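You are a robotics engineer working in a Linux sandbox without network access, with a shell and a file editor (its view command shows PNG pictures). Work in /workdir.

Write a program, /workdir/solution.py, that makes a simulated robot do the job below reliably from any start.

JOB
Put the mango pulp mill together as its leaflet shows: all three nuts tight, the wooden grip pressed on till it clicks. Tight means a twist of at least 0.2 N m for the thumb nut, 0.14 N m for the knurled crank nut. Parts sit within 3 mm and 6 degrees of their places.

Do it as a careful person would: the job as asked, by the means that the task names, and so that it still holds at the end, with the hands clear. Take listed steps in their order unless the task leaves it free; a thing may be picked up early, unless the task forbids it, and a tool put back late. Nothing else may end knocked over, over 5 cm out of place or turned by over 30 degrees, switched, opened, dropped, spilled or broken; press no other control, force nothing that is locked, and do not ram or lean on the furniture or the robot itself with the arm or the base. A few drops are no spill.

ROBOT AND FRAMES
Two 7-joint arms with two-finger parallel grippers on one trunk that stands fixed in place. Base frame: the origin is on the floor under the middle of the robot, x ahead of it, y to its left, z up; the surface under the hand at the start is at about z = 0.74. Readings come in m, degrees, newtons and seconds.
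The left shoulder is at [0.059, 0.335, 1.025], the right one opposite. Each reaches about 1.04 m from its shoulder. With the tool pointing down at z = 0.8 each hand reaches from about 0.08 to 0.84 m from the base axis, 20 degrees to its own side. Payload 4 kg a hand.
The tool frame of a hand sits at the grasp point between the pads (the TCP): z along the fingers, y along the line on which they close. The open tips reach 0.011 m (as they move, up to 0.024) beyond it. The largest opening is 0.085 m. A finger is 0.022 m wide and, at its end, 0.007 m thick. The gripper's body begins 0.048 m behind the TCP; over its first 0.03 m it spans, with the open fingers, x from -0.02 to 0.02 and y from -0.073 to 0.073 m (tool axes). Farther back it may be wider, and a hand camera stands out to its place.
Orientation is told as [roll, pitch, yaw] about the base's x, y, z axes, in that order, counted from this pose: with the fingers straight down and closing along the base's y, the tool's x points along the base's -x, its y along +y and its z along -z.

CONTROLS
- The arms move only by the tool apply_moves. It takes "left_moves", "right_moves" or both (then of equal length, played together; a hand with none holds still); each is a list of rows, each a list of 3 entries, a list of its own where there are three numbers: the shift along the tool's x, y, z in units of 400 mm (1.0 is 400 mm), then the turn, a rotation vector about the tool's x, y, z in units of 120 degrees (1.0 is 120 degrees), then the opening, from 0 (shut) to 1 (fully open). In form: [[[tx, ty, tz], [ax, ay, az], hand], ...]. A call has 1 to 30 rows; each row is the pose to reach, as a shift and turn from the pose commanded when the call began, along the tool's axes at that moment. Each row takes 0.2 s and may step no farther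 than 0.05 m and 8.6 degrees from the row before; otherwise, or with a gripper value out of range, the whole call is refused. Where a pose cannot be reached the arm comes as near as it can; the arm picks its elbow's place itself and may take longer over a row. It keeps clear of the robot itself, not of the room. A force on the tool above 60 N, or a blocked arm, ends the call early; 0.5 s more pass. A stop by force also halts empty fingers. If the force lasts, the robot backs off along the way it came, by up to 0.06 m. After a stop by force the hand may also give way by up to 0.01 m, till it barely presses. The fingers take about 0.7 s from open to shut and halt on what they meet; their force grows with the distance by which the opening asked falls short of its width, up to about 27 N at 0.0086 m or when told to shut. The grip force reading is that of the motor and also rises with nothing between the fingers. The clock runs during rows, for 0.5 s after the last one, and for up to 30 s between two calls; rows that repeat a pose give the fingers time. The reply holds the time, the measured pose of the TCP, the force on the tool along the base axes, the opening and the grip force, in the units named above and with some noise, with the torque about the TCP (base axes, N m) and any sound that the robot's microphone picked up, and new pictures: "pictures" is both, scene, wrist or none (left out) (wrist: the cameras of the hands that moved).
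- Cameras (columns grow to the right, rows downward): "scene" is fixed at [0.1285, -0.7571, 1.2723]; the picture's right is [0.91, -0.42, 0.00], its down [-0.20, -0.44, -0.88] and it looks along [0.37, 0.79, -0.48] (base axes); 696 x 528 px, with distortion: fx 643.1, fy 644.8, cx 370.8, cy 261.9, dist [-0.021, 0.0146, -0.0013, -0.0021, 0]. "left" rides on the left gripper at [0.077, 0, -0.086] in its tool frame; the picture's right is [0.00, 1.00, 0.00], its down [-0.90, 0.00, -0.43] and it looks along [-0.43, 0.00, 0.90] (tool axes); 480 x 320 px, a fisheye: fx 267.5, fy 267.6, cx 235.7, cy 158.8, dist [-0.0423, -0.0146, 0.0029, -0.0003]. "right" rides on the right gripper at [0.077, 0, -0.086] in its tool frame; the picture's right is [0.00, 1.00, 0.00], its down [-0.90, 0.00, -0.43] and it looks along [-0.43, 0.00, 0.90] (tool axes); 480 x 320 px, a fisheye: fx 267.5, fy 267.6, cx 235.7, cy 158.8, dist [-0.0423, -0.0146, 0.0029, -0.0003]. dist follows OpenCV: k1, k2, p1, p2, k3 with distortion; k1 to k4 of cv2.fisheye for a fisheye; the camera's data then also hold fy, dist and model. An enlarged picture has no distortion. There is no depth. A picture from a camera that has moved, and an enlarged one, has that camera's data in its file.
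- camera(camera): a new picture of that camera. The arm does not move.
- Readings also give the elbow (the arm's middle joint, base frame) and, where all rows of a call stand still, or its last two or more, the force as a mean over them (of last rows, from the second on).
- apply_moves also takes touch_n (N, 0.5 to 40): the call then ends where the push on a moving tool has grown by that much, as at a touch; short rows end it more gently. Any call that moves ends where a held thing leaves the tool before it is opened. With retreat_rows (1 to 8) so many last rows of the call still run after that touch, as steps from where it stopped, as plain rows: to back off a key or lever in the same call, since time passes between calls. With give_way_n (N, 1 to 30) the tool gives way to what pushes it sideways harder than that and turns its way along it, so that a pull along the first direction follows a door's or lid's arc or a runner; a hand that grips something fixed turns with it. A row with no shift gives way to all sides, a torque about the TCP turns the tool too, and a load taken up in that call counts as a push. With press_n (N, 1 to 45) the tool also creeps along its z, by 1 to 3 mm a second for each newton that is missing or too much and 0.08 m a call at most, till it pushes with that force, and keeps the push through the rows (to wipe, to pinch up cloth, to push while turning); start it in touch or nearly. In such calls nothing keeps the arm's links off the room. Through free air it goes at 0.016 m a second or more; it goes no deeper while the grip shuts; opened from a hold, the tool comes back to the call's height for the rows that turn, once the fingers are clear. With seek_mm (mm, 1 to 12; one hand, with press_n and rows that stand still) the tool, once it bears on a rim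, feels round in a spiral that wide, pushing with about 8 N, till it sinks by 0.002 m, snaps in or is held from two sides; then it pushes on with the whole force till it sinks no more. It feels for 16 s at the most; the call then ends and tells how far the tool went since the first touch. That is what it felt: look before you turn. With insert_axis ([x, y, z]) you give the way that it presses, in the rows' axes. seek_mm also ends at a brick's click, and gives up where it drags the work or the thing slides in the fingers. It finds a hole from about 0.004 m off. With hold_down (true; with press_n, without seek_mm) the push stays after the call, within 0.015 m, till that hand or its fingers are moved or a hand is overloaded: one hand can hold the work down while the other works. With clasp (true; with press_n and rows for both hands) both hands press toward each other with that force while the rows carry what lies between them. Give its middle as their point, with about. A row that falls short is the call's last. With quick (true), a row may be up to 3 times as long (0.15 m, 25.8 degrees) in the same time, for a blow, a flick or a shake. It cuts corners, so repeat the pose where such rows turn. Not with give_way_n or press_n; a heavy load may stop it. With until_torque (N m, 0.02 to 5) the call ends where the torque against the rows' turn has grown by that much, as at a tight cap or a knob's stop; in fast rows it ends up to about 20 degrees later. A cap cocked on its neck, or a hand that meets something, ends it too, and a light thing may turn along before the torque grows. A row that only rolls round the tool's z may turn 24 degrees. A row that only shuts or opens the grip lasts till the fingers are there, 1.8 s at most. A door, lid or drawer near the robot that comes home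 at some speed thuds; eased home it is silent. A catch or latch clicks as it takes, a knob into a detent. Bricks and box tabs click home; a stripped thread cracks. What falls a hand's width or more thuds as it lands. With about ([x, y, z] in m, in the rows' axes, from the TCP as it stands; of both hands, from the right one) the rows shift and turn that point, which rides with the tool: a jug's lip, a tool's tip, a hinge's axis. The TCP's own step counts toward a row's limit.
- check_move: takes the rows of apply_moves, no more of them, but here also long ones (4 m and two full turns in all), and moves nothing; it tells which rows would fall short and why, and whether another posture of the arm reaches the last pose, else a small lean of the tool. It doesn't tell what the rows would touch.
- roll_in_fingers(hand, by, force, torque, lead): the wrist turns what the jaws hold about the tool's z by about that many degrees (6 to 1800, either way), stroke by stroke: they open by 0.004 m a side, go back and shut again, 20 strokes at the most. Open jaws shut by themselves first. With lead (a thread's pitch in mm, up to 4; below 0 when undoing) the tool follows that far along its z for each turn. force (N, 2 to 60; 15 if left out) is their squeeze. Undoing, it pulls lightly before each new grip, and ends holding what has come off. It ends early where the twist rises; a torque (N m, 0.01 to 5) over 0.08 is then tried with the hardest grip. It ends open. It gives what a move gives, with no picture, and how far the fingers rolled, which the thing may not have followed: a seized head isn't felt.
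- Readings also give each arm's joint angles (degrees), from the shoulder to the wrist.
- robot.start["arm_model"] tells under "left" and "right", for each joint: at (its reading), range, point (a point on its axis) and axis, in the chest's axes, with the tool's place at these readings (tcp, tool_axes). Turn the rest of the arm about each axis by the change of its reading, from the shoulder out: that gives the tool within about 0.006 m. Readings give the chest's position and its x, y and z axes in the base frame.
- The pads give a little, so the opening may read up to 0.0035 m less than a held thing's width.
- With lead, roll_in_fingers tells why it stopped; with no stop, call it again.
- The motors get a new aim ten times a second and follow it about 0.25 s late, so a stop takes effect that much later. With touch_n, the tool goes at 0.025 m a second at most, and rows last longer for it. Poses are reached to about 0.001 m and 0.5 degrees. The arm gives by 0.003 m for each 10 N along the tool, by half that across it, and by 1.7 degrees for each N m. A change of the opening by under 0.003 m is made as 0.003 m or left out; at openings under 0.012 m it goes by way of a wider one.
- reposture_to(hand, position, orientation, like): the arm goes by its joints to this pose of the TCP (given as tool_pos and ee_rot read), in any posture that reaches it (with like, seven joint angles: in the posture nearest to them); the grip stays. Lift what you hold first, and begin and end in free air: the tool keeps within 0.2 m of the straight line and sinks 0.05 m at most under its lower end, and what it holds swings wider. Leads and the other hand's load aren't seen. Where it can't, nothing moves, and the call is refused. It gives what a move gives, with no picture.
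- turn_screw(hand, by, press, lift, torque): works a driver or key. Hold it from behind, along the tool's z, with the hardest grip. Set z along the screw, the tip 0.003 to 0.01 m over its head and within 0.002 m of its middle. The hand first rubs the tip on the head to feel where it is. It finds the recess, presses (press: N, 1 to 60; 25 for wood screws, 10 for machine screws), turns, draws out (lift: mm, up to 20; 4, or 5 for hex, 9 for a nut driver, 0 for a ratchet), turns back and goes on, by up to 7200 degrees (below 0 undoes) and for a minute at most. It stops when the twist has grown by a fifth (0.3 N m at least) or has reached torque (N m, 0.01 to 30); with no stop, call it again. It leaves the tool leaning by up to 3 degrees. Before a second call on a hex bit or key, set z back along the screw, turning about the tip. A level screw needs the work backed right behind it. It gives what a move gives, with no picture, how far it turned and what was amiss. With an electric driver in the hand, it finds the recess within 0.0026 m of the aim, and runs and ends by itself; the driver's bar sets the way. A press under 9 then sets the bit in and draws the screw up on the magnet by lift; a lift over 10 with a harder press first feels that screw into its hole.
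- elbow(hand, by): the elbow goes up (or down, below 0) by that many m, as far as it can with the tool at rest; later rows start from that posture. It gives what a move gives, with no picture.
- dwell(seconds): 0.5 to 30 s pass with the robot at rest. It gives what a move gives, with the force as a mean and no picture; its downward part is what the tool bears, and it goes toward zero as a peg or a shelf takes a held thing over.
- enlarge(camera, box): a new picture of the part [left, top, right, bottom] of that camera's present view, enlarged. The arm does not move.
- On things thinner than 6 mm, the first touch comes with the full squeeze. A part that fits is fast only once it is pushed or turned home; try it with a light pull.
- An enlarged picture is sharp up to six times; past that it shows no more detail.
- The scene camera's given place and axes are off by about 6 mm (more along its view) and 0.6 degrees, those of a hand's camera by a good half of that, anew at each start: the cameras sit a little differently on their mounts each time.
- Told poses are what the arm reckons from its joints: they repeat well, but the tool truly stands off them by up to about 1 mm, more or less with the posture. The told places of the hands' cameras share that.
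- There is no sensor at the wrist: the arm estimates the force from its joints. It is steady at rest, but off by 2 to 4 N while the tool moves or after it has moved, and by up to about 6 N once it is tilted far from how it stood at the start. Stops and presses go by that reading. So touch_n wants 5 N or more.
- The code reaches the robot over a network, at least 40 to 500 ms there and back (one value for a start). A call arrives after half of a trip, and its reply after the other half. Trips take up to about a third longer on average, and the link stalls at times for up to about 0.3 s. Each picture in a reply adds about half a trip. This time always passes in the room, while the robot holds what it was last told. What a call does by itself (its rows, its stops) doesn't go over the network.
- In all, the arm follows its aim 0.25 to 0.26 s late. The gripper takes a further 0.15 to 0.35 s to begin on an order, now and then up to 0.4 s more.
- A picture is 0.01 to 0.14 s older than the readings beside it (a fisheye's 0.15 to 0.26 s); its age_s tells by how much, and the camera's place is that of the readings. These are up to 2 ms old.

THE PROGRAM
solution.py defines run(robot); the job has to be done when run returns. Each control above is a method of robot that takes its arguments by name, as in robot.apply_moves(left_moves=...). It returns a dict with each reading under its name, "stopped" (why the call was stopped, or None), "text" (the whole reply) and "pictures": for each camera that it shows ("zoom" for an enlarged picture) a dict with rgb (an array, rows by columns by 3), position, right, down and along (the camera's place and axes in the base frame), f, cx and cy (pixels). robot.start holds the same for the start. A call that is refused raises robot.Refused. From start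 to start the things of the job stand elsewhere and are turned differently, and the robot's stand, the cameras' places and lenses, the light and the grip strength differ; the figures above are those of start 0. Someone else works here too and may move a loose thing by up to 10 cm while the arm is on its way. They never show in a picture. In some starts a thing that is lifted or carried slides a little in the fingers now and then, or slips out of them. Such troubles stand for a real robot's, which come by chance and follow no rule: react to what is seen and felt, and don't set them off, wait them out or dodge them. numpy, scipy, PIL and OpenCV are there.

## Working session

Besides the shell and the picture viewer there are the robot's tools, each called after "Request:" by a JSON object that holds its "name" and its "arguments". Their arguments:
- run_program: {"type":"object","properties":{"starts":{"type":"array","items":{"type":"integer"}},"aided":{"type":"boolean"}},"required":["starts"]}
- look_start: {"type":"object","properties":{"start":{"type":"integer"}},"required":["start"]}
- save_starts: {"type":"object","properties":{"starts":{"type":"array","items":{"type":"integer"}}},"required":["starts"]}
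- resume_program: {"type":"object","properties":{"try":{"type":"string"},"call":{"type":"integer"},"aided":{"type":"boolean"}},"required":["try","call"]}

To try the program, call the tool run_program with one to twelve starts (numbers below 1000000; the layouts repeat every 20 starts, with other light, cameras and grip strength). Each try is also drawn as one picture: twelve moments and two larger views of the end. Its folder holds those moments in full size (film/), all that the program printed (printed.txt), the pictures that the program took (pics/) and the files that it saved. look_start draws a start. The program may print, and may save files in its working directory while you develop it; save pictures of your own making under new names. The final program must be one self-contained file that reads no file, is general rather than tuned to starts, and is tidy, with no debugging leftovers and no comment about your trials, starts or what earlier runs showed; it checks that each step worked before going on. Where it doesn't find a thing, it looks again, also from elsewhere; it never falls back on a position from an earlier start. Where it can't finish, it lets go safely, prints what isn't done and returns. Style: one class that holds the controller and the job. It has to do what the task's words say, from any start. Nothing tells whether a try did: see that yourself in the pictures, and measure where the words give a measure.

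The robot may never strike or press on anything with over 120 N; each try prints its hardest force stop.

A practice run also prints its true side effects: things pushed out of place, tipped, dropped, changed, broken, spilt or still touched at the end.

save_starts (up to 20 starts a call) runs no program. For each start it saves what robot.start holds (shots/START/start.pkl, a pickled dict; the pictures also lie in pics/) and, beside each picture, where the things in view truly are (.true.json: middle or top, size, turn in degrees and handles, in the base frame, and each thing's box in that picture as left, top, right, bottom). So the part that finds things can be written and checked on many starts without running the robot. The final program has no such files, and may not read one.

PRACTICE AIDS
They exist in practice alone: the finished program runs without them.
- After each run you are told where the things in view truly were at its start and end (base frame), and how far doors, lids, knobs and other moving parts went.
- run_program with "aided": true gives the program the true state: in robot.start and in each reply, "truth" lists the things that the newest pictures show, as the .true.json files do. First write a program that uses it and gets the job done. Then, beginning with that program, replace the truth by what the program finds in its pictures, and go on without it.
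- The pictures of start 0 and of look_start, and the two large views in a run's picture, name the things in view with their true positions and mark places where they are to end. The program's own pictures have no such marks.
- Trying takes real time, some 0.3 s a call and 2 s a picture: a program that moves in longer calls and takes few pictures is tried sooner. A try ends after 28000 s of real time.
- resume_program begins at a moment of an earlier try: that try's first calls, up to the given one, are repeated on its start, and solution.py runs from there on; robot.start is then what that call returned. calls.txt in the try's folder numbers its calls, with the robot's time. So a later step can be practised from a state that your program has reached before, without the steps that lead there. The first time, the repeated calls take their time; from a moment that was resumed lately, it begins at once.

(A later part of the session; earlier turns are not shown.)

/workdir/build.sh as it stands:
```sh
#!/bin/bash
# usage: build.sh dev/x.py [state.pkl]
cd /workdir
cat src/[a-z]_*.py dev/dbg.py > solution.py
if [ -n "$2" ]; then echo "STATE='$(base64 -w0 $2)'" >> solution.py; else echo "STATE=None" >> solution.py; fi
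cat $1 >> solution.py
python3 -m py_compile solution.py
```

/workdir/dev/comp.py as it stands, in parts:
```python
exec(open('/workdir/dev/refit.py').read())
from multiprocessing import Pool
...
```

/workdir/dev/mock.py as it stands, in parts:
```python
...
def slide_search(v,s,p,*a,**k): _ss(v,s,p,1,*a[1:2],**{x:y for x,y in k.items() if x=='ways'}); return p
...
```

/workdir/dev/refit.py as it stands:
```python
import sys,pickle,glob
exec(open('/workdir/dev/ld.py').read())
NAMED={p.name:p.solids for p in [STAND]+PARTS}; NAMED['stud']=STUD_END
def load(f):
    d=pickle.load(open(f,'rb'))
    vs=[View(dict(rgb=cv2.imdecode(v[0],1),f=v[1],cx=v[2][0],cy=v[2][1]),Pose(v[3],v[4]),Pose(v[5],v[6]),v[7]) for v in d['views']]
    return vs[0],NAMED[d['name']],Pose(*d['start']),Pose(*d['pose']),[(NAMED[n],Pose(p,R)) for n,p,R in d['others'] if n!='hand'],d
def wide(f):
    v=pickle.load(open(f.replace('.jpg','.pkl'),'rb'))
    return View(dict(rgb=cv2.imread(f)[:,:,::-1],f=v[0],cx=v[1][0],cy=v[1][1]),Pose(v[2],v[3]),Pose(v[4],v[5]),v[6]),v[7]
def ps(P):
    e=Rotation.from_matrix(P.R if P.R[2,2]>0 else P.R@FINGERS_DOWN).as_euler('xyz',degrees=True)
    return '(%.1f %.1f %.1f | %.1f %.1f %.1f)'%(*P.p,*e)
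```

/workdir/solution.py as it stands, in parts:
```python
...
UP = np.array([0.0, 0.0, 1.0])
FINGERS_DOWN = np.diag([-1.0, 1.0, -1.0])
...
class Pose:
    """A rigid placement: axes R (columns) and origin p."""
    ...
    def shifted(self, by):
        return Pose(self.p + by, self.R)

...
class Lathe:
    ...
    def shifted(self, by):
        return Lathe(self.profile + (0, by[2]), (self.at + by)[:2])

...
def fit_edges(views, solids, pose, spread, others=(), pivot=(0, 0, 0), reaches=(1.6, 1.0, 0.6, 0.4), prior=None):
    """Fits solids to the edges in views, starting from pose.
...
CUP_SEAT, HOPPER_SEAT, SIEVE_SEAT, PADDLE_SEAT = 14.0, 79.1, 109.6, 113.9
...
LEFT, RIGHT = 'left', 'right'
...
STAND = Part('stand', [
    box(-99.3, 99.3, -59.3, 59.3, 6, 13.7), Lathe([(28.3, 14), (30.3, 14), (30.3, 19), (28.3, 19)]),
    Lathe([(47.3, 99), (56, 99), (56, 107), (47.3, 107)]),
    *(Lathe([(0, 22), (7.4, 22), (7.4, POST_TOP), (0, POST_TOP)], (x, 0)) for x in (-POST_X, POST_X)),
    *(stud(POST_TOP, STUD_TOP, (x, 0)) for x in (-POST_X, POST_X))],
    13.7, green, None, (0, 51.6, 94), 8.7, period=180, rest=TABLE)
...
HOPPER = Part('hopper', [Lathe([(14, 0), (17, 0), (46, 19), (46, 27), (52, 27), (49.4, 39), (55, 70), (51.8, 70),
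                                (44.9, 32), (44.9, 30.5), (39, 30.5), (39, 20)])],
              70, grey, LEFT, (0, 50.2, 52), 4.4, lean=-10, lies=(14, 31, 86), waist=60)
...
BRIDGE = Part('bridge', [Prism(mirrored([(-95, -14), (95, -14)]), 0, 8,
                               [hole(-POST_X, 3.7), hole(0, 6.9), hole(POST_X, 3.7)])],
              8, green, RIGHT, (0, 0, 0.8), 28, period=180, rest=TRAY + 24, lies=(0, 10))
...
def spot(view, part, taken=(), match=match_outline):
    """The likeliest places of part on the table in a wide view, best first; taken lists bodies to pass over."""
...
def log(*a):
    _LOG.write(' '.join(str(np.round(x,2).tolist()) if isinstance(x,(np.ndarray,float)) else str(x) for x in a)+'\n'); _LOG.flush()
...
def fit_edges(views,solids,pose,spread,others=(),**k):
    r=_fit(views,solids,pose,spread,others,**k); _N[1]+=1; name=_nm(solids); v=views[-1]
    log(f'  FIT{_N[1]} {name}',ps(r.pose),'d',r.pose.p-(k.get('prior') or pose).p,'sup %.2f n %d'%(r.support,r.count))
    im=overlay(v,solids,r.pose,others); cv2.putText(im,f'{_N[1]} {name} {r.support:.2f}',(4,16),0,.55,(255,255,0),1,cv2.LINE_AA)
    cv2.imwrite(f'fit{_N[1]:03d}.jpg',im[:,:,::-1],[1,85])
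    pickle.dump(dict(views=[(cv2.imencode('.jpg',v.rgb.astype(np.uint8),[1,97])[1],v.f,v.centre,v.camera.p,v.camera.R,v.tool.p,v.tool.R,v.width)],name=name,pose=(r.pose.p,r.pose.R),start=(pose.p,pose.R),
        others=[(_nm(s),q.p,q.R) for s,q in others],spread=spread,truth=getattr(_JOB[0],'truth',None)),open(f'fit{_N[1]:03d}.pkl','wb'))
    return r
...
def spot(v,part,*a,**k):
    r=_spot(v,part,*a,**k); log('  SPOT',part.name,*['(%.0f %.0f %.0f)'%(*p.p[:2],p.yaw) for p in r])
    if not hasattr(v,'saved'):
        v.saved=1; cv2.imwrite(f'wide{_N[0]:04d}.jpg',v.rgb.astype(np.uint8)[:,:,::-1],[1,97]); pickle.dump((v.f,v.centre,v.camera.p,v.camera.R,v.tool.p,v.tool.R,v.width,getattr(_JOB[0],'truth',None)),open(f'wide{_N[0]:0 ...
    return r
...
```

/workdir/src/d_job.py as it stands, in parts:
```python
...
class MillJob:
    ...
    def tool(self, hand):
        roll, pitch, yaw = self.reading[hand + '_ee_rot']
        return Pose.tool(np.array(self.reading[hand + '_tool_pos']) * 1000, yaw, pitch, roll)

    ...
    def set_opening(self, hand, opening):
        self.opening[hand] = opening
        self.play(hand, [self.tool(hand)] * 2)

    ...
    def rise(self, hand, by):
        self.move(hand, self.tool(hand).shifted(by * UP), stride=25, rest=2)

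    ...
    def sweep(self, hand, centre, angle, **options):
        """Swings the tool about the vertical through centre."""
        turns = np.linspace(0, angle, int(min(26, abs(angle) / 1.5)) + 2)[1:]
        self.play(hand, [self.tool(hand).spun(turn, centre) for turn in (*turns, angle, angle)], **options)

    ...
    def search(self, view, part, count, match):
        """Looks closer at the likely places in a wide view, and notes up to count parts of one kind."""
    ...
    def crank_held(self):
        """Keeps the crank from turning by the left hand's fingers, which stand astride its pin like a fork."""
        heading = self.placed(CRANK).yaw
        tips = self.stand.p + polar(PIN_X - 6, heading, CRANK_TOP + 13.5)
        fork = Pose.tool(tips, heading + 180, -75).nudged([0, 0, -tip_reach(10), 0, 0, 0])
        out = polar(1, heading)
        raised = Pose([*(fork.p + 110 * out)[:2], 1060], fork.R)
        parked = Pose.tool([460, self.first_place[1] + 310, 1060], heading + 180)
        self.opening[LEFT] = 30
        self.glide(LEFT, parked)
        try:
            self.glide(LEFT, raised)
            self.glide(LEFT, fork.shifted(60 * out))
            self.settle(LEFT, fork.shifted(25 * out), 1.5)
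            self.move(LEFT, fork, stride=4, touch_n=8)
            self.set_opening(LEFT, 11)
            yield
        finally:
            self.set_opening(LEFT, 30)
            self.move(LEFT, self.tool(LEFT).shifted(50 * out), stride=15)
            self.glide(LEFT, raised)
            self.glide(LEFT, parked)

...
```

```bash
cd /workdir; python3 - <<'E'
def sub(s,a,b):
    assert s.count(a)==1,(s.count(a),a)
    return s.replace(a,b)
s=open('src/d_job.py').read()
s=sub(s,'''        self.set_opening(LEFT, 11)
        self.sweep(RIGHT, axis, -65)
''','''        self.set_opening(LEFT, 11)
        self.rise(RIGHT, 3)
        self.sweep(RIGHT, axis, -65)
''')
open('src/d_job.py','w').write(s)
E
cat > /tmp/t.py <<'E'
exec(open('/workdir/dev/refit.py').read())
held=Pose([0,0,25.5],Rotation.from_euler('xyz',[0,0,180],degrees=True).as_matrix()@FINGERS_DOWN)
for s,tr in ((40,(506,-12,173)),(50,(370,-42,27)),(48,(420,68,108))):
    T=open(f'/workdir/runs/028_start{s}/log.txt').read()
    n0=int(__import__('re').search(r'#(\d+)',T[T.index('MOUNT_BRIDGE'):]).group(1))
    for f in [f for f in sorted(glob.glob(f'/workdir/runs/028_start{s}/wide*.jpg')) if int(f[-8:-4])>n0][:2]:
        v,_=wide(f); print(s,tr,[(*p.p[:2].round().tolist(),round(p.yaw)) for p in spot(v,STAND,[(BRIDGE.solids,v.tool@held)])])
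    k=int(__import__('re').search(r'FIT(\d+) stand',T[T.index('MOUNT_BRIDGE'):]).group(1))
    v,sol,start,pose,others,d=load(f'/workdir/runs/028_start{s}/fit{k:03d}.pkl')
    solids=STAND.solids+[x.shifted(HOPPER_SEAT*UP) for x in HOPPER.solids]; others.append((BRIDGE.solids,v.tool@held))
    fit=fit_edges([v],solids,slide_search(v,solids,pose,4,others),[3,3,0,0,0,2],others); print('   hover fit',ps(fit.pose),round(fit.support,2),fit.count)
E
python3 /tmp/t.py; ./build.sh dev/empty.py; python3 dev/mock.py 7; python3 dev/mock.py 3; cat src/[a-z]_*.py > solution.py; python3 -m pyflakes solution.py 2>&1 | head; wc solution.py; awk 'length>130' solution.py | wc -l; grep -n "open(\|pickle\|truth\|print(" solution.py
```

```text
40 (506, -12, 173) []
40 (506, -12, 173) []
   hover fit (506.2 -12.6 740.0 | 0.0 0.0 172.7) 0.72 313
50 (370, -42, 27) []
50 (370, -42, 27) []
   hover fit (370.2 -42.3 740.0 | 0.0 0.0 27.4) 0.8 267
48 (420, 68, 108) []
48 (420, 68, 108) []
   hover fit (421.3 67.6 740.0 | 0.0 0.0 108.9) 0.66 308
The mill is put together.
The mill is put together.
python3.13: No module named pyflakes
 1533  9584 79087 solution.py
1
1499:                print(f'The {hand} hand could not be drawn back: {trouble}.')
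1526:            print('The mill is put together.')
1528:            print(f'Stopped because {trouble}. Not done: {", ".join(name for name, _ in steps)}.')
```

```bash
cd /workdir; wc -l solution.py src/*.py; cat src/[a-z]_*.py | cmp - solution.py && echo same; awk 'length>130{print FILENAME": "FNR": "length}' solution.py; ls runs | tail -20
```

```text
  1533 solution.py
   413 src/a_geom.py
   237 src/b_parts.py
    33 src/c_eyes.py
   850 src/d_job.py
  3066 total
same
solution.py: 503: 131
027_start17
027_start4
027_start5
027_start6
027_start7
027_start8
028_start40
028_start41
028_start42
028_start43
028_start47
028_start48
028_start49
028_start50
028_start56
028_start57
028_start58
028_start59
029_start43
030_start43
```

```bash
cd /workdir; cat src/d_job.py
```

```text
class Failed(Exception):
    """A step did not work."""


class Lost(Failed):
    """A step lost its part or was stopped on the way, and can be begun again."""


OPEN = 85.0
LOOKOUT = 1070.0
SHOULDERS = {hand: np.array([59.0, 335.0 * side, 1025.0]) for hand, side in SIDE.items()}
SIDE_ROOM = {LEFT: 490.0, RIGHT: 570.0}  # how far out from the stand an elbow may swing; there is a wall on the left
TORQUES = {THUMB_NUT: (0.3, 0.23), CRANK_NUT: (0.25, 0.18)}  # N m: the one asked for, and the least that will do
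FORK = 85.0  # where the crank points while the left hand holds it from the side


def seat_at(z, x=0.0, yaw=0.0):
    return Pose.upright((x, 0, z), yaw)


class MillJob:
    """The controller and the job."""

    def __init__(self, robot):
        self.robot = robot
        self.reading = robot.start
        self.lens = {hand: robot.start['pictures'][hand] for hand in SIDE}
        self.mount = {hand: self.tool(hand).inv() @ camera_pose(self.lens[hand]) for hand in SIDE}
        self.opening = {hand: OPEN for hand in SIDE}
        self.held = {hand: None for hand in SIDE}  # a part and its pose in the tool's frame
        self.taken_at = {}                         # the tool's and the part's pose at each hand's last pick
        self.stand = None
        self.first_place = np.array([450.0, 0.0, TABLE])  # where the stand was first seen, in front of the leaflet
        self.lettering = 0.0                       # above 0 if the stand's lettering lies on its -y side
        self.mounted = []                          # parts and their poses in the stand's frame
        self.loose = []                            # parts and where they were last seen
        self.homes = {}                            # where each kind of part last stood upright
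        self.fallen = set()                        # parts that may lie any way up
        self.lag = 0.0                             # how far the crank stands anticlockwise of its blade
        self.clicked = False

    # ---- Moving ----

    def call(self, control, **arguments):
        reply = getattr(self.robot, control)(**arguments)
        if 'left_tool_pos' in reply:
            self.reading = reply
            self.clicked |= any(sound in str(reply.get('heard')) for sound in ('snap', 'click'))
        return reply

    def tool(self, hand):
        roll, pitch, yaw = self.reading[hand + '_ee_rot']
        return Pose.tool(np.array(self.reading[hand + '_tool_pos']) * 1000, yaw, pitch, roll)

    def width(self, hand):
        return self.reading[hand + '_opening'] * 1000

    def turn_to(self, hand, goal):
        """The tool's yaw, pitch and roll, and their changes up to goal by the way round that the wrist can go."""
        now, then = (Rotation.from_matrix(pose.R @ FINGERS_DOWN).as_euler('xyz', degrees=True)[::-1]
                     for pose in (self.tool(hand), goal))
        turn = wrap(then - now)
        if abs(turn[0]) > 5:
            wound, middle = SIDE[hand] * (150 - self.reading[hand + '_joint angles'][6]), SIDE[hand] * 145
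            turn[0] = middle + wrap(then[0] - middle) - wound - wrap(now[0] - wound)
        return now, turn

    def play(self, hand, poses, **options):
        """One call of apply_moves that takes the tool through poses."""
        back = self.tool(hand).inv()
        rows = [[(step.p / 400).tolist(), (Rotation.from_matrix(step.R).as_rotvec(degrees=True) / 120).tolist(),
                 float(np.clip(self.opening[hand] / OPEN, 0, 1))] for step in (back @ pose for pose in poses)]
        reply = self.call('apply_moves', **{hand + '_moves': rows}, pictures='none', **options)
        if self.held[hand]:
            part = self.held[hand][0]
            if reply['stopped'] and not options:
                self.call('dwell', seconds=0.8)
            if self.width(hand) < part.width - 3:
                self.held[hand] = None
                self.fallen.add(part)
                raise Lost(f'the {part.name} slipped out of the hand')
        if reply['stopped'] and not options:
            raise Lost(f'the {hand} hand was stopped: {reply["stopped"]}')
        return reply

    def move(self, hand, goal, stride=45.0, rest=0, **options):
        """Moves the tool straight to goal, by stride mm a row at the most, and rests there for some rows.

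        Tells whether a touch ended the move.
        """
        while True:
            start = self.tool(hand)
            angles, turn = self.turn_to(hand, goal)
            need = max(np.linalg.norm(goal.p - start.p) / stride, np.abs(turn).sum() / 8.0, 1e-3)
            share = min(1.0, 25 / need)
            speeds = np.ones(int(np.ceil(need * share - 1e-6)))
            if stride > 5 and need > 0.3:
                speeds = np.r_[0.3, 0.7, speeds[2:], 0.7, 0.3]
            shares = np.r_[np.cumsum(speeds) / speeds.sum(), np.ones(rest if share == 1 else 0)] * share
            poses = [Pose.tool(start.p + s * (goal.p - start.p), *(angles + s * turn)) for s in shares]
            if self.play(hand, poses, **options)['stopped']:
                return True
            miss = poses[-1].inv() @ self.tool(hand)
            if np.linalg.norm(miss.p) > 45 or Rotation.from_matrix(miss.R).magnitude() > np.radians(25):
                raise Failed(f'the {hand} arm cannot reach its goal')
            if share == 1:
                return False

    def settle(self, hand, goal, within=0.5):
        """Moves to goal and corrects for the joints' friction till the tool is this near."""
        for _ in range(5):
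            miss = goal.p - self.tool(hand).p
            turn = Rotation.from_matrix(goal.R @ self.tool(hand).R.T).as_rotvec(degrees=True)
            if np.linalg.norm(miss[:2]) < within and abs(miss[2]) < 1.2 and np.abs(turn).max() < within + 0.1:
                return
            self.move(hand, goal.shifted(-0.35 * miss * (np.linalg.norm(miss) < 1.5)), stride=15, rest=2)
        if np.linalg.norm(goal.p - self.tool(hand).p) > 4:
            raise Failed(f'the {hand} arm cannot reach its goal')

    def ease_down(self, hand, goal, within):
        """Comes down to goal, the last stretch by touch, and tells whether the way was free."""
        self.move(hand, goal.shifted(min(13, self.tool(hand).p[2] - goal.p[2]) * UP), stride=20)
        if self.move(hand, goal, stride=4.5, touch_n=9):
            return False
        self.settle(hand, goal, within)
        return True

    def set_opening(self, hand, opening):
        self.opening[hand] = opening
        self.play(hand, [self.tool(hand)] * 2)

    def let_go(self, hand, gap):
        self.held[hand] = None
        self.set_opening(hand, min(OPEN, self.width(hand) + gap))

    def rise(self, hand, by):
        self.move(hand, self.tool(hand).shifted(by * UP), stride=25, rest=2)

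    def spare(self, hand, y):
        """How far y lies within the room that the arm has on its own side."""
        return SIDE_ROOM[hand] - SIDE[hand] * (y - self.first_place[1])

    def glide(self, hand, goal, rest=0):
        """Moves through free air, in stretches too short to swing the elbow out of its room, and raises it there."""
        for most in range(10, 0, -1):
            if self.spare(hand, self.reading[hand + '_elbow'][1] * 1000) < 0:
                self.call('elbow', hand=hand, by=0.2)
            here = self.tool(hand)
            way, (angles, turn) = goal.p - here.p, self.turn_to(hand, goal)
            swing = max(0, SIDE[hand] * way[1]) + 0.3 * np.linalg.norm(way) + 3 * np.abs(turn).sum()
            stretches = min(most, 1 + swing // (60 + max(0, self.spare(hand, self.reading[hand + '_elbow'][1] * 1000))))
            self.move(hand, Pose.tool(here.p + way / stretches, *(angles + turn / stretches)), rest=rest * (stretches == 1))
            if stretches == 1:
                return

    def travel(self, hand, goal):
        """Rises till the hand and its load clear the mill, crosses over and comes down to goal."""
        here = self.tool(hand)
        top = max([STUD_TOP] + [pose.p[2] + part.height for part, pose in self.mounted])
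        load = here.p[2] - self.held[hand][0].lowest(here @ self.held[hand][1]) if self.held[hand] else 0
        height = TABLE + top + 18 + max(25, load)
        if here.p[2] < height - 5:
            self.glide(hand, Pose([*here.p[:2], height], here.R))
        if height > goal.p[2] + 5:
            self.glide(hand, Pose([*goal.p[:2], height], goal.R))
        self.glide(hand, goal, rest=3)

    def lookout(self, hand, x=400.0, out=290.0):
        """Takes the hand high over a place that lies this far out from the stand toward its own side."""
        place = [x, self.first_place[1] + SIDE[hand] * out, LOOKOUT]
        self.travel(hand, Pose.tool(place, SIDE[hand] * 15, np.clip((470 - x) / 7, 0, 20)))

    def sweep(self, hand, centre, angle, **options):
        """Swings the tool about the vertical through centre."""
        turns = np.linspace(0, angle, int(min(26, abs(angle) / 1.5)) + 2)[1:]
        self.play(hand, [self.tool(hand).spun(turn, centre) for turn in (*turns, angle, angle)], **options)

    # ---- Seeing ----

    def snap(self, hand, centre, half):
        """An enlarged picture about a direction of the hand's camera; both are tangents of angles."""
        lens = self.lens[hand]
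        ends = np.array([centre - np.array([half, 0]), centre + np.array([half, 0])])
        radius = np.linalg.norm(ends, axis=1, keepdims=True) + 1e-9
        angle = np.arctan(radius)
        bent = angle * (1 + sum(k * angle ** (2 * i + 2) for i, k in enumerate(lens['dist'])))
        (left, top), (right, bottom) = ends / radius * bent * lens['f'] + [lens['cx'], lens['cy']]
        rows, columns = lens['rgb'].shape[:2]
        row = np.clip((top + bottom) / 2, 12, rows - 12)
        frame = [np.clip(left, 0, columns - 40), row - 12, np.clip(right, 40, columns), row + 12]
        return self.call('enlarge', camera=hand, box=[int(round(v)) for v in frame])['pictures']['zoom']

    def view(self, hand, centre=(0, -0.05), half=0.75):
        tool = self.tool(hand)
        return View(self.snap(hand, np.array(centre), half), tool @ self.mount[hand], tool, self.width(hand))

    def look_at(self, hand, solids, pose, margin):
        """A view that takes in these solids with a margin."""
        camera = self.tool(hand) @ self.mount[hand]
        rays = camera.inv()(skin_of([(solids, pose)]))
        depth = np.maximum(rays[:, 2:], 30)
        low = np.clip(((rays[:, :2] - margin) / depth).min(0), [-1.0, -0.9], 0.7)
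        high = np.clip(((rays[:, :2] + margin) / depth).max(0), -0.7, [1.0, 0.9])
        return self.view(hand, (low + high) / 2, np.clip((high - low).max() / 2, 0.15, 0.85))

    def calibrate(self, hand):
        """Finds how the hand's camera sits on its mount, by how the open gripper shows in it."""
        for place in ((400, 290), (460, 290), (340, 290), (400, 180)):
            self.lookout(hand, *place)
            fit = fit_mount(self.snap(hand, np.array([0, 0.4]), 0.6), self.mount[hand], self.width(hand))
            if fit.support > 0.8:
                self.mount[hand] = fit.pose
                return
        raise Failed(f'the {hand} camera could not be calibrated')

    def in_hand(self, hand):
        """What the hand holds, as a list of bodies."""
        return [(part.solids, self.tool(hand) @ pose) for part, pose in filter(None, [self.held[hand]])]

    def bodies(self, hand=None, without=()):
        """The stand and what is mounted on it, and for a hand also what it holds and the other hand."""
        mill = [(part.solids, self.stand @ pose) for part, pose in [(STAND, Pose()), *self.mounted] if part not in without]
        if hand is None:
            return mill
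        other = LEFT if hand == RIGHT else RIGHT
        return mill + self.in_hand(hand) + [(gripper_solids(self.width(other)), self.tool(other))]

    def placed(self, wanted):
        return self.stand @ next(pose for part, pose in self.mounted if part is wanted)

    def locate(self, hand, solids, pose, span, spread, others, turn=0):
        """Looks for solids within span and turn of pose, and fits them."""
        view = self.look_at(hand, solids, pose, span + 4)
        pose = slide_search(view, solids, pose, span, others, turns=np.arange(-turn, turn + 0.1, 2))
        return fit_edges([view], solids, pose, spread, others)

    def inspect(self, hand, part, pose, span):
        """The fit of a loose part that is within span of pose, or None."""
        fallen, others = part in self.fallen, self.bodies()
        view = self.look_at(hand, part.solids, pose, span + 4 + fallen * part.height / 2)
        fit = (fit_fallen if fallen else fit_standing)(view, part, pose, span, others)
        rivals = [kind for kind in LOOK_ALIKE if part in LOOK_ALIKE and kind is not part]
        standing = Pose([*fit.pose(part.middle)[:2], TRAY])
        if fit.support < max([0.53] + [fit_standing(view, kind, standing, span, others).support for kind in rivals]):
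            return None
        rise = min(np.array([part.rest, TRAY, TABLE]) - part.lowest(fit.pose), key=abs)
        if abs(rise) < 8:
            fit.pose = fit.pose.shifted(view.along_sight(fit.pose(part.middle * 2), rise))
        if fit.pose.tilt < 1:
            fit.pose = fit_edges([view], part.solids, fit.pose, [2, 2, 0, 0, 0, 2 * bool(part.period)], others).pose
        return fit

    def by_leaflet(self, point):
        """Whether a point lies back by the leaflet, whose pictures look like parts."""
        x, y, _ = point - self.first_place
        return x > 110 + 0.4 * abs(y)

    def search(self, view, part, count, match):
        """Looks closer at the likely places in a wide view, and notes up to count parts of one kind."""
        fits = []
        for guess in spot(view, part, self.bodies() + [(other.solids, at) for other, at in self.loose], match):
            if sum(fit.support > 0.65 for fit in fits) < count and not self.by_leaflet(guess.p):
                fit = self.inspect(part.hand, part, guess, 9 if match is match_outline else min(14 + part.radius / 4, 28))
                if fit and all(np.linalg.norm(fit.pose.p - other.pose.p) > 15 for other in fits):
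                    fits.append(fit)
        self.loose += [(part, fit.pose) for fit in sorted(fits, key=lambda fit: -fit.support)[:count]]

    def is_found(self, wanted):
        return any(part is wanted for part, _ in self.loose)

    def survey(self, wanted):
        """Finds the hand's loose parts, from one lookout after another till the wanted one is among them."""
        hand = wanted.hand
        self.loose = [(part, pose) for part, pose in self.loose if part.hand != hand]
        needed = [part for part in PARTS[len(self.mounted):] if part.hand == hand]
        x = float(np.clip(self.stand.p[0] - 30, 390, 580))
        places = ((x, 275), (x + 60, 220), (x - 90, 275), (x, 380), (x, 120), (x, 255), (380, 0), (540, 40), (320, 380))
        for count, place in enumerate(places):
            self.lookout(hand, *place)
< truncated lines 282-543 >
...st has to stop the wrist three times running.
        """
        torque, least = TORQUES[part]
        to_go, stops = 360.0 * run, 0
        for _ in range(14):
            self.settle(RIGHT, part.grasp(Pose([*axis[:2], TABLE + bottom + max(0, to_go / 360)]), self.tool(RIGHT).yaw), 0.7)
            overdue = to_go < -740
            reply = self.call('roll_in_fingers', hand=RIGHT, lead=1.0, torque=least if overdue else torque,
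                              by=1100.0 if overdue else float(np.clip(to_go + 740, 180, 1100)))
            self.opening[RIGHT] = self.width(RIGHT)
            to_go -= reply.get('fingers rolled', 0.0)
            why = str(reply['stopped'])
            if 'nothing' in why or self.width(RIGHT) < part.width:
                self.fallen.add(part)
                raise Lost(f'the {part.name} came off its stud')
            stops = stops + 1 if ('twist' in why or 'too hard' in why) and to_go < 460 else 0
            if stops == 3:
                return
        raise Failed(f'the {part.name} did not get tight')

    def run_down(self, part, seat, bottom):
        """Lets go of the nut that has been set on its stud at seat, screws it tight and checks where it sits."""
        axis = (self.tool(RIGHT) @ self.held[RIGHT][1]).p
        self.let_go(RIGHT, 8)
        self.screw(part, axis, bottom, seat.p[2] - bottom)
        self.leave(part, seat_at(bottom, seat.p[0]), rise=50)

    def pinch_crank_nut(self, yaw):
        """Comes down over the mounted crank nut and shuts the fingers on it."""
        grasp = CRANK_NUT.grasp(self.stand @ seat_at(CRANK_TOP), yaw)
        self.opening[RIGHT] = 34
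        self.travel(RIGHT, grasp.shifted(45 * UP))
        fit = self.locate(RIGHT, CRANK_NUT.solids, self.placed(CRANK_NUT), 3, [2, 2, 0, 0, 0, 0], self.bodies(RIGHT, [CRANK_NUT]))
        if fit.support > 0.55:
            grasp = Pose([*fit.pose.p[:2], grasp.p[2]], grasp.R)
        if not self.pinch(CRANK_NUT, grasp, 18):
            raise Lost('the fingers missed the crank nut')

    # ---- The job ----

    def between_posts(self):
        """A yaw of the left tool at which its fingers and camera pass between the posts."""
        return (self.stand.yaw + 35) % 90 + 10

    def overreach(self, shift=0.0):
        """How far the work on the stand lies beyond easy reach, if the stand stood nearer by shift."""
        places = self.stand([(0, 0, 0), (-POST_X, 0, 0), (POST_X, 0, 0)])[:, :2] - (shift, 0)
        return max(np.linalg.norm(place - SHOULDERS[hand][:2]) for place, hand in zip(places, (LEFT, RIGHT, RIGHT))) - 665

    def find_bearings(self):
        self.calibrate(RIGHT)
        self.calibrate(LEFT)
        self.find_stand(LEFT)
        self.first_place = self.stand.p

    def set_up_stand(self):
        """Draws the stand nearer by its ring if the arms could not work on it."""
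        for _ in range(4):
            if self.overreach() < 0:
                return
            hand = LEFT if self.stand.p[1] > 20 else RIGHT
            self.lookout(LEFT)
            posts = skin_of([(STAND.solids[3:], self.stand)])
            grasps = [STAND.grasp(self.stand, 90 + turn).nudged([0, 0, 0, 0, 0, 180 * (hand == RIGHT)])
                      for turn in sorted(range(-90, 91, 10), key=abs)]
            grasp = self.stand.inv() @ max(grasps, key=lambda tool: min(8, clearance(tool, 26, posts)))
            self.opening[hand] = 26
            self.travel(hand, (self.stand @ grasp).shifted(35 * UP))
            if self.stand_stayed(hand):
                self.settle(hand, (self.stand @ grasp).shifted(18 * UP), 1.5)
                if not self.move(hand, self.stand @ grasp, stride=4, touch_n=9):
                    self.set_opening(hand, 0)
                    shift = next(shift for shift in range(10, 400, 5) if self.overreach(shift) < -15)
                    self.move(hand, self.tool(hand).shifted([-shift, 0, 0]), stride=4, touch_n=25)
                    self.set_opening(hand, 26)
            self.lookout(hand)
            self.find_stand(LEFT)
        raise Failed('the stand is out of reach')

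    def mount_cup(self):
        self.put(CUP, seat_at(CUP_SEAT), self.between_posts(), hover=110, lead_in=8, slack=5.5)
        self.leave(CUP, seat_at(CUP_SEAT), gap=5, rise=130)

    def mount_hopper(self):
        self.put(HOPPER, seat_at(HOPPER_SEAT), self.between_posts(), hover=50, lead_in=12, slack=3.5)
        self.leave(HOPPER, seat_at(HOPPER_SEAT), gap=16, rise=90)

    def mount_sieve(self):
        self.put(SIEVE, seat_at(SIEVE_SEAT), self.between_posts(), hover=60, lead_in=10)
        self.leave(SIEVE, seat_at(SIEVE_SEAT), rise=90)

    def mount_paddle(self):
        seat = seat_at(PADDLE_SEAT, yaw=FORK - self.stand.yaw)
        self.put(PADDLE, seat, 75, hover=45, lead_in=15)
        self.leave(PADDLE, seat, gap=16, rise=70)

    def mount_sleeve(self):
        seat = seat_at(PADDLE_SEAT + HUB_TOP)
        self.lookout(LEFT, out=320)
        self.put(SLEEVE, seat, -50, hover=78, lead_in=60,
                 aim=lambda target: Pose([*self.see_paddle()([0, 0, SHOULDER])[:2], target.p[2]]))
        self.leave(SLEEVE, seat, rise=80)

    def mount_bridge(self):
        self.put(BRIDGE, seat_at(POST_TOP), -95, hover=50, lead_in=20, aside=45)
        self.leave(BRIDGE, seat_at(POST_TOP), rise=70)

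    def mount_thumb_nut(self, x):
        seat = seat_at(STUD_TOP - COUNTERBORE, x)
        self.put(THUMB_NUT, seat, -60, hover=38, lead_in=COUNTERBORE, aim=self.aim_at_stud)
        self.run_down(THUMB_NUT, seat, BRIDGE_TOP)

    def mount_crank(self):
        """Sets the crank on the shaft's hexagon, over one of the blades."""
        def over_blade(target):
            paddle = self.see_paddle()
            return Pose.upright([*paddle([0, 0, SHOULDER])[:2], target.p[2]], target.yaw + wrap(paddle.yaw - target.yaw, 120))

        heading = FORK + wrap(self.placed(PADDLE).yaw - FORK, 120)
        self.put(CRANK, seat_at(CRANK_SEAT, yaw=heading - self.stand.yaw), heading, hover=45, lead_in=20, aim=over_blade)
        heading = (self.tool(RIGHT) @ self.held[RIGHT][1]).yaw
        self.let_go(RIGHT, 12)
        self.rise(RIGHT, 50)
        fit = self.see_crank(heading, droop=9)
        if fit.support < 0.45:
            self.fallen.add(CRANK)
            raise Lost('the crank is not on the shaft')
        self.mounted.append((CRANK, self.stand.inv() @ fit.pose))

    def note_crank(self, heading):
        """Notes where the level crank points, and the grip with it once that is on."""
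        crank = seat_at(CRANK_SEAT, yaw=heading - self.stand.yaw)
        poses = {CRANK: crank, GRIP: crank @ Pose(PIN_FOOT)}
        self.mounted = [(part, poses.get(part, pose)) for part, pose in self.mounted]

    @contextmanager
    def crank_held(self):
        """Keeps the crank from turning by the left hand's fingers, which stand astride its pin like a fork."""
        heading = self.placed(CRANK).yaw
        tips = self.stand.p + polar(PIN_X - 6, heading, CRANK_TOP + 13.5)
        fork = Pose.tool(tips, heading + 180, -75).nudged([0, 0, -tip_reach(10), 0, 0, 0])
        out = polar(1, heading)
        raised = Pose([*(fork.p + 110 * out)[:2], 1060], fork.R)
        parked = Pose.tool([460, self.first_place[1] + 310, 1060], heading + 180)
        self.opening[LEFT] = 30
        self.glide(LEFT, parked)
        try:
            self.glide(LEFT, raised)
            self.glide(LEFT, fork.shifted(60 * out))
            self.settle(LEFT, fork.shifted(25 * out), 1.5)
            self.move(LEFT, fork, stride=4, touch_n=8)
            self.set_opening(LEFT, 11)
            yield
        finally:
            self.set_opening(LEFT, 30)
            self.move(LEFT, self.tool(LEFT).shifted(50 * out), stride=15)
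            self.glide(LEFT, raised)
            self.glide(LEFT, parked)

    def swing_crank(self, heading):
        """Carries the crank's pin round in the fork."""
        start = self.placed(CRANK).yaw
        turns = np.linspace(0, wrap(heading - start), int(abs(wrap(heading - start)) / 3) + 2)[1:]
        poses = [self.tool(LEFT).shifted(polar(PIN_X, start + turn) - polar(PIN_X, start)) for turn in turns]
        self.play(LEFT, poses + poses[-1:] * 2)
        self.note_crank(heading)

    def mount_crank_nut(self):
        seat = seat_at(PADDLE_SEAT + SHAFT_TOP - COUNTERBORE)
        self.put(CRANK_NUT, seat, -60, hover=38, lead_in=COUNTERBORE, aim=self.aim_at_stud)
        with self.crank_held():
            self.run_down(CRANK_NUT, seat, CRANK_TOP)
            self.note_crank(self.placed(CRANK).yaw)
            self.centre_crank()

    def see_lag(self):
        """Measures how far the crank in the fork stands from its blade, by another blade, seen from beside the bridge."""
        heading, back = self.placed(CRANK).yaw, FORK - 180
        blade = max(heading + 120, heading - 120, key=lambda blade: abs(wrap(blade - self.stand.yaw, 180)))
        self.travel(RIGHT, Pose.tool(self.stand.p + polar(45, back, 255), back))
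        self.match_stand(RIGHT, self.stand, 4)
        crank = self.see_crank(heading)
        self.note_crank(crank.pose.yaw if crank.support > 0.45 else heading)
        side = polar(45, blade + wrap(self.stand.yaw + 90 - blade, 180))
        self.travel(RIGHT, Pose.tool(self.stand.p + side + polar(77, back, 255), back))
        self.lag = wrap(self.placed(CRANK).yaw - self.see_paddle(heading - 3).yaw, 120)

    def centre_crank(self):
        """Tightening leaves the crank at one end of its play on the hexagon; this brings it back over its blade."""
        tight = True
        for rounds_left in (5, 4, 3, 2, 1, 0):
            with suppress(Lost):
                self.set_opening(RIGHT, 34)
                self.set_opening(LEFT, 0)
                self.see_lag()
                if not rounds_left or (tight and abs(self.lag) < 3.5):
                    break
                tight = False
                self.shift_crank(-self.lag)
                tight = True
        if not tight:
            raise Failed('the crank nut did not get tight again')

    def shift_crank(self, turn):
        """Eases the nut, holds the paddle down by it, carries the crank round with the shut fork, and tightens again."""
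        self.pinch_crank_nut(-190)
        axis = self.tool(RIGHT).p
        self.sweep(RIGHT, axis, 110)
        self.play(RIGHT, [self.tool(RIGHT)] * 3, press_n=10, hold_down=True)
        self.swing_crank(self.placed(CRANK).yaw + turn)
        self.set_opening(LEFT, 11)
        self.rise(RIGHT, 3)
        self.sweep(RIGHT, axis, -65)
        self.set_opening(RIGHT, 32)
        self.screw(CRANK_NUT, axis, CRANK_TOP, 0.1)

    def mount_grip(self):
        """Slides the grip on the pin and presses on its top with the shut fingers till it clicks."""
        def on_pin(target):
            crank = self.see_crank(heading)
            return Pose(crank.pose(PIN_FOOT)) if crank.support > 0.45 else target

        heading = self.placed(CRANK).yaw
        self.clicked = False
        self.put(GRIP, self.stand.inv() @ Pose(self.placed(CRANK)(PIN_FOOT)), heading, hover=46, lead_in=PIN_LENGTH,
                 slack=4.5, aim=on_pin)
        foot = (self.tool(RIGHT) @ self.held[RIGHT][1]).p
        over = Pose.tool(foot + (GRIP.height + tip_reach(0)) * UP, heading)
        self.let_go(RIGHT, 12)
        self.move(RIGHT, over.shifted(8 * UP), stride=15)
        self.set_opening(RIGHT, 0)
        self.move(RIGHT, over.shifted(-9 * UP), stride=1.5, touch_n=7)
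        for force in (20, 30, 38, 45, 45):
            if not self.clicked:
                self.play(RIGHT, [self.tool(RIGHT)] * 8, press_n=force)
        self.opening[RIGHT] = 34
        self.rise(RIGHT, 45)
        if not self.clicked:
            raise Failed('the grip did not click')
        self.mounted.append((GRIP, Pose()))
        self.see_grip(foot - self.stand.p)

    def see_grip(self, expected):
        """Notes where the crank points, by its grip, which is expected in this direction from the shaft."""
        self.note_crank(np.degrees(np.arctan2(expected[1], expected[0])))
        fit = self.locate(RIGHT, GRIP.solids, self.placed(GRIP), 9, [3, 3, 0, 0, 0, 0], self.bodies(without=[GRIP]))
        if fit.support > 0.45:
            x, y, _ = fit.pose.p - self.stand.p
            self.note_crank(np.degrees(np.arctan2(y, x)))

    def set_crank_along_bridge(self):
        """Turns the finished crank by its nut till it lies along the bridge, as the leaflet shows it from above."""
        goal = self.stand.yaw + 180 * (self.lettering < 0) + self.lag / 2
        for _ in range(5):
            heading = self.placed(CRANK).yaw
            turn = np.clip(wrap(goal - heading), -130, 130)
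            if abs(turn) < 2.5:
                return
            self.pinch_crank_nut(-140 - turn / 2 + wrap(heading + 140 + turn / 2, 180))
            self.sweep(RIGHT, self.tool(RIGHT).p, turn)
            self.set_opening(RIGHT, 34)
            self.rise(RIGHT, 55)
            self.see_grip(polar(1, heading + turn))
        raise Failed('the crank does not lie along the bridge')

    def clear_hands(self):
        """Sets down what a hand still holds, where it was taken, and draws both hands back."""
        for hand in SIDE:
            try:
                if self.held[hand]:
                    self.set_down(hand, self.taken_at[hand][0])
                self.lookout(hand, out=320)
            except (Failed, self.robot.Refused) as trouble:
                print(f'The {hand} hand could not be drawn back: {trouble}.')

    def attempt(self, step):
        """Does a step, and again from its start if it is cut short before its part is mounted."""
        count = len(self.mounted)
        for tries_left in (3, 2, 1, 0):
            try:
                return step()
            except Lost:
                if not tries_left or len(self.mounted) > count:
                    raise

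    def steps(self):
        return [('finding the stand', self.find_bearings), ('stand', self.set_up_stand), ('cup', self.mount_cup),
                ('hopper', self.mount_hopper), ('sieve', self.mount_sieve), ('paddle', self.mount_paddle),
                ('sleeve', self.mount_sleeve), ('bridge', self.mount_bridge),
                ('first thumb nut', lambda: self.mount_thumb_nut(-POST_X)),
                ('second thumb nut', lambda: self.mount_thumb_nut(POST_X)), ('crank', self.mount_crank),
                ('crank nut', self.mount_crank_nut), ('grip', self.mount_grip),
                ('turning the crank along the bridge', self.set_crank_along_bridge)]

    def run(self):
        steps = self.steps()
        try:
            while steps:
                self.attempt(steps[0][1])
                steps.pop(0)
            print('The mill is put together.')
        except (Failed, self.robot.Refused) as trouble:
            print(f'Stopped because {trouble}. Not done: {", ".join(name for name, _ in steps)}.')
        self.clear_hands()


def run(robot):
    MillJob(robot).run()
```

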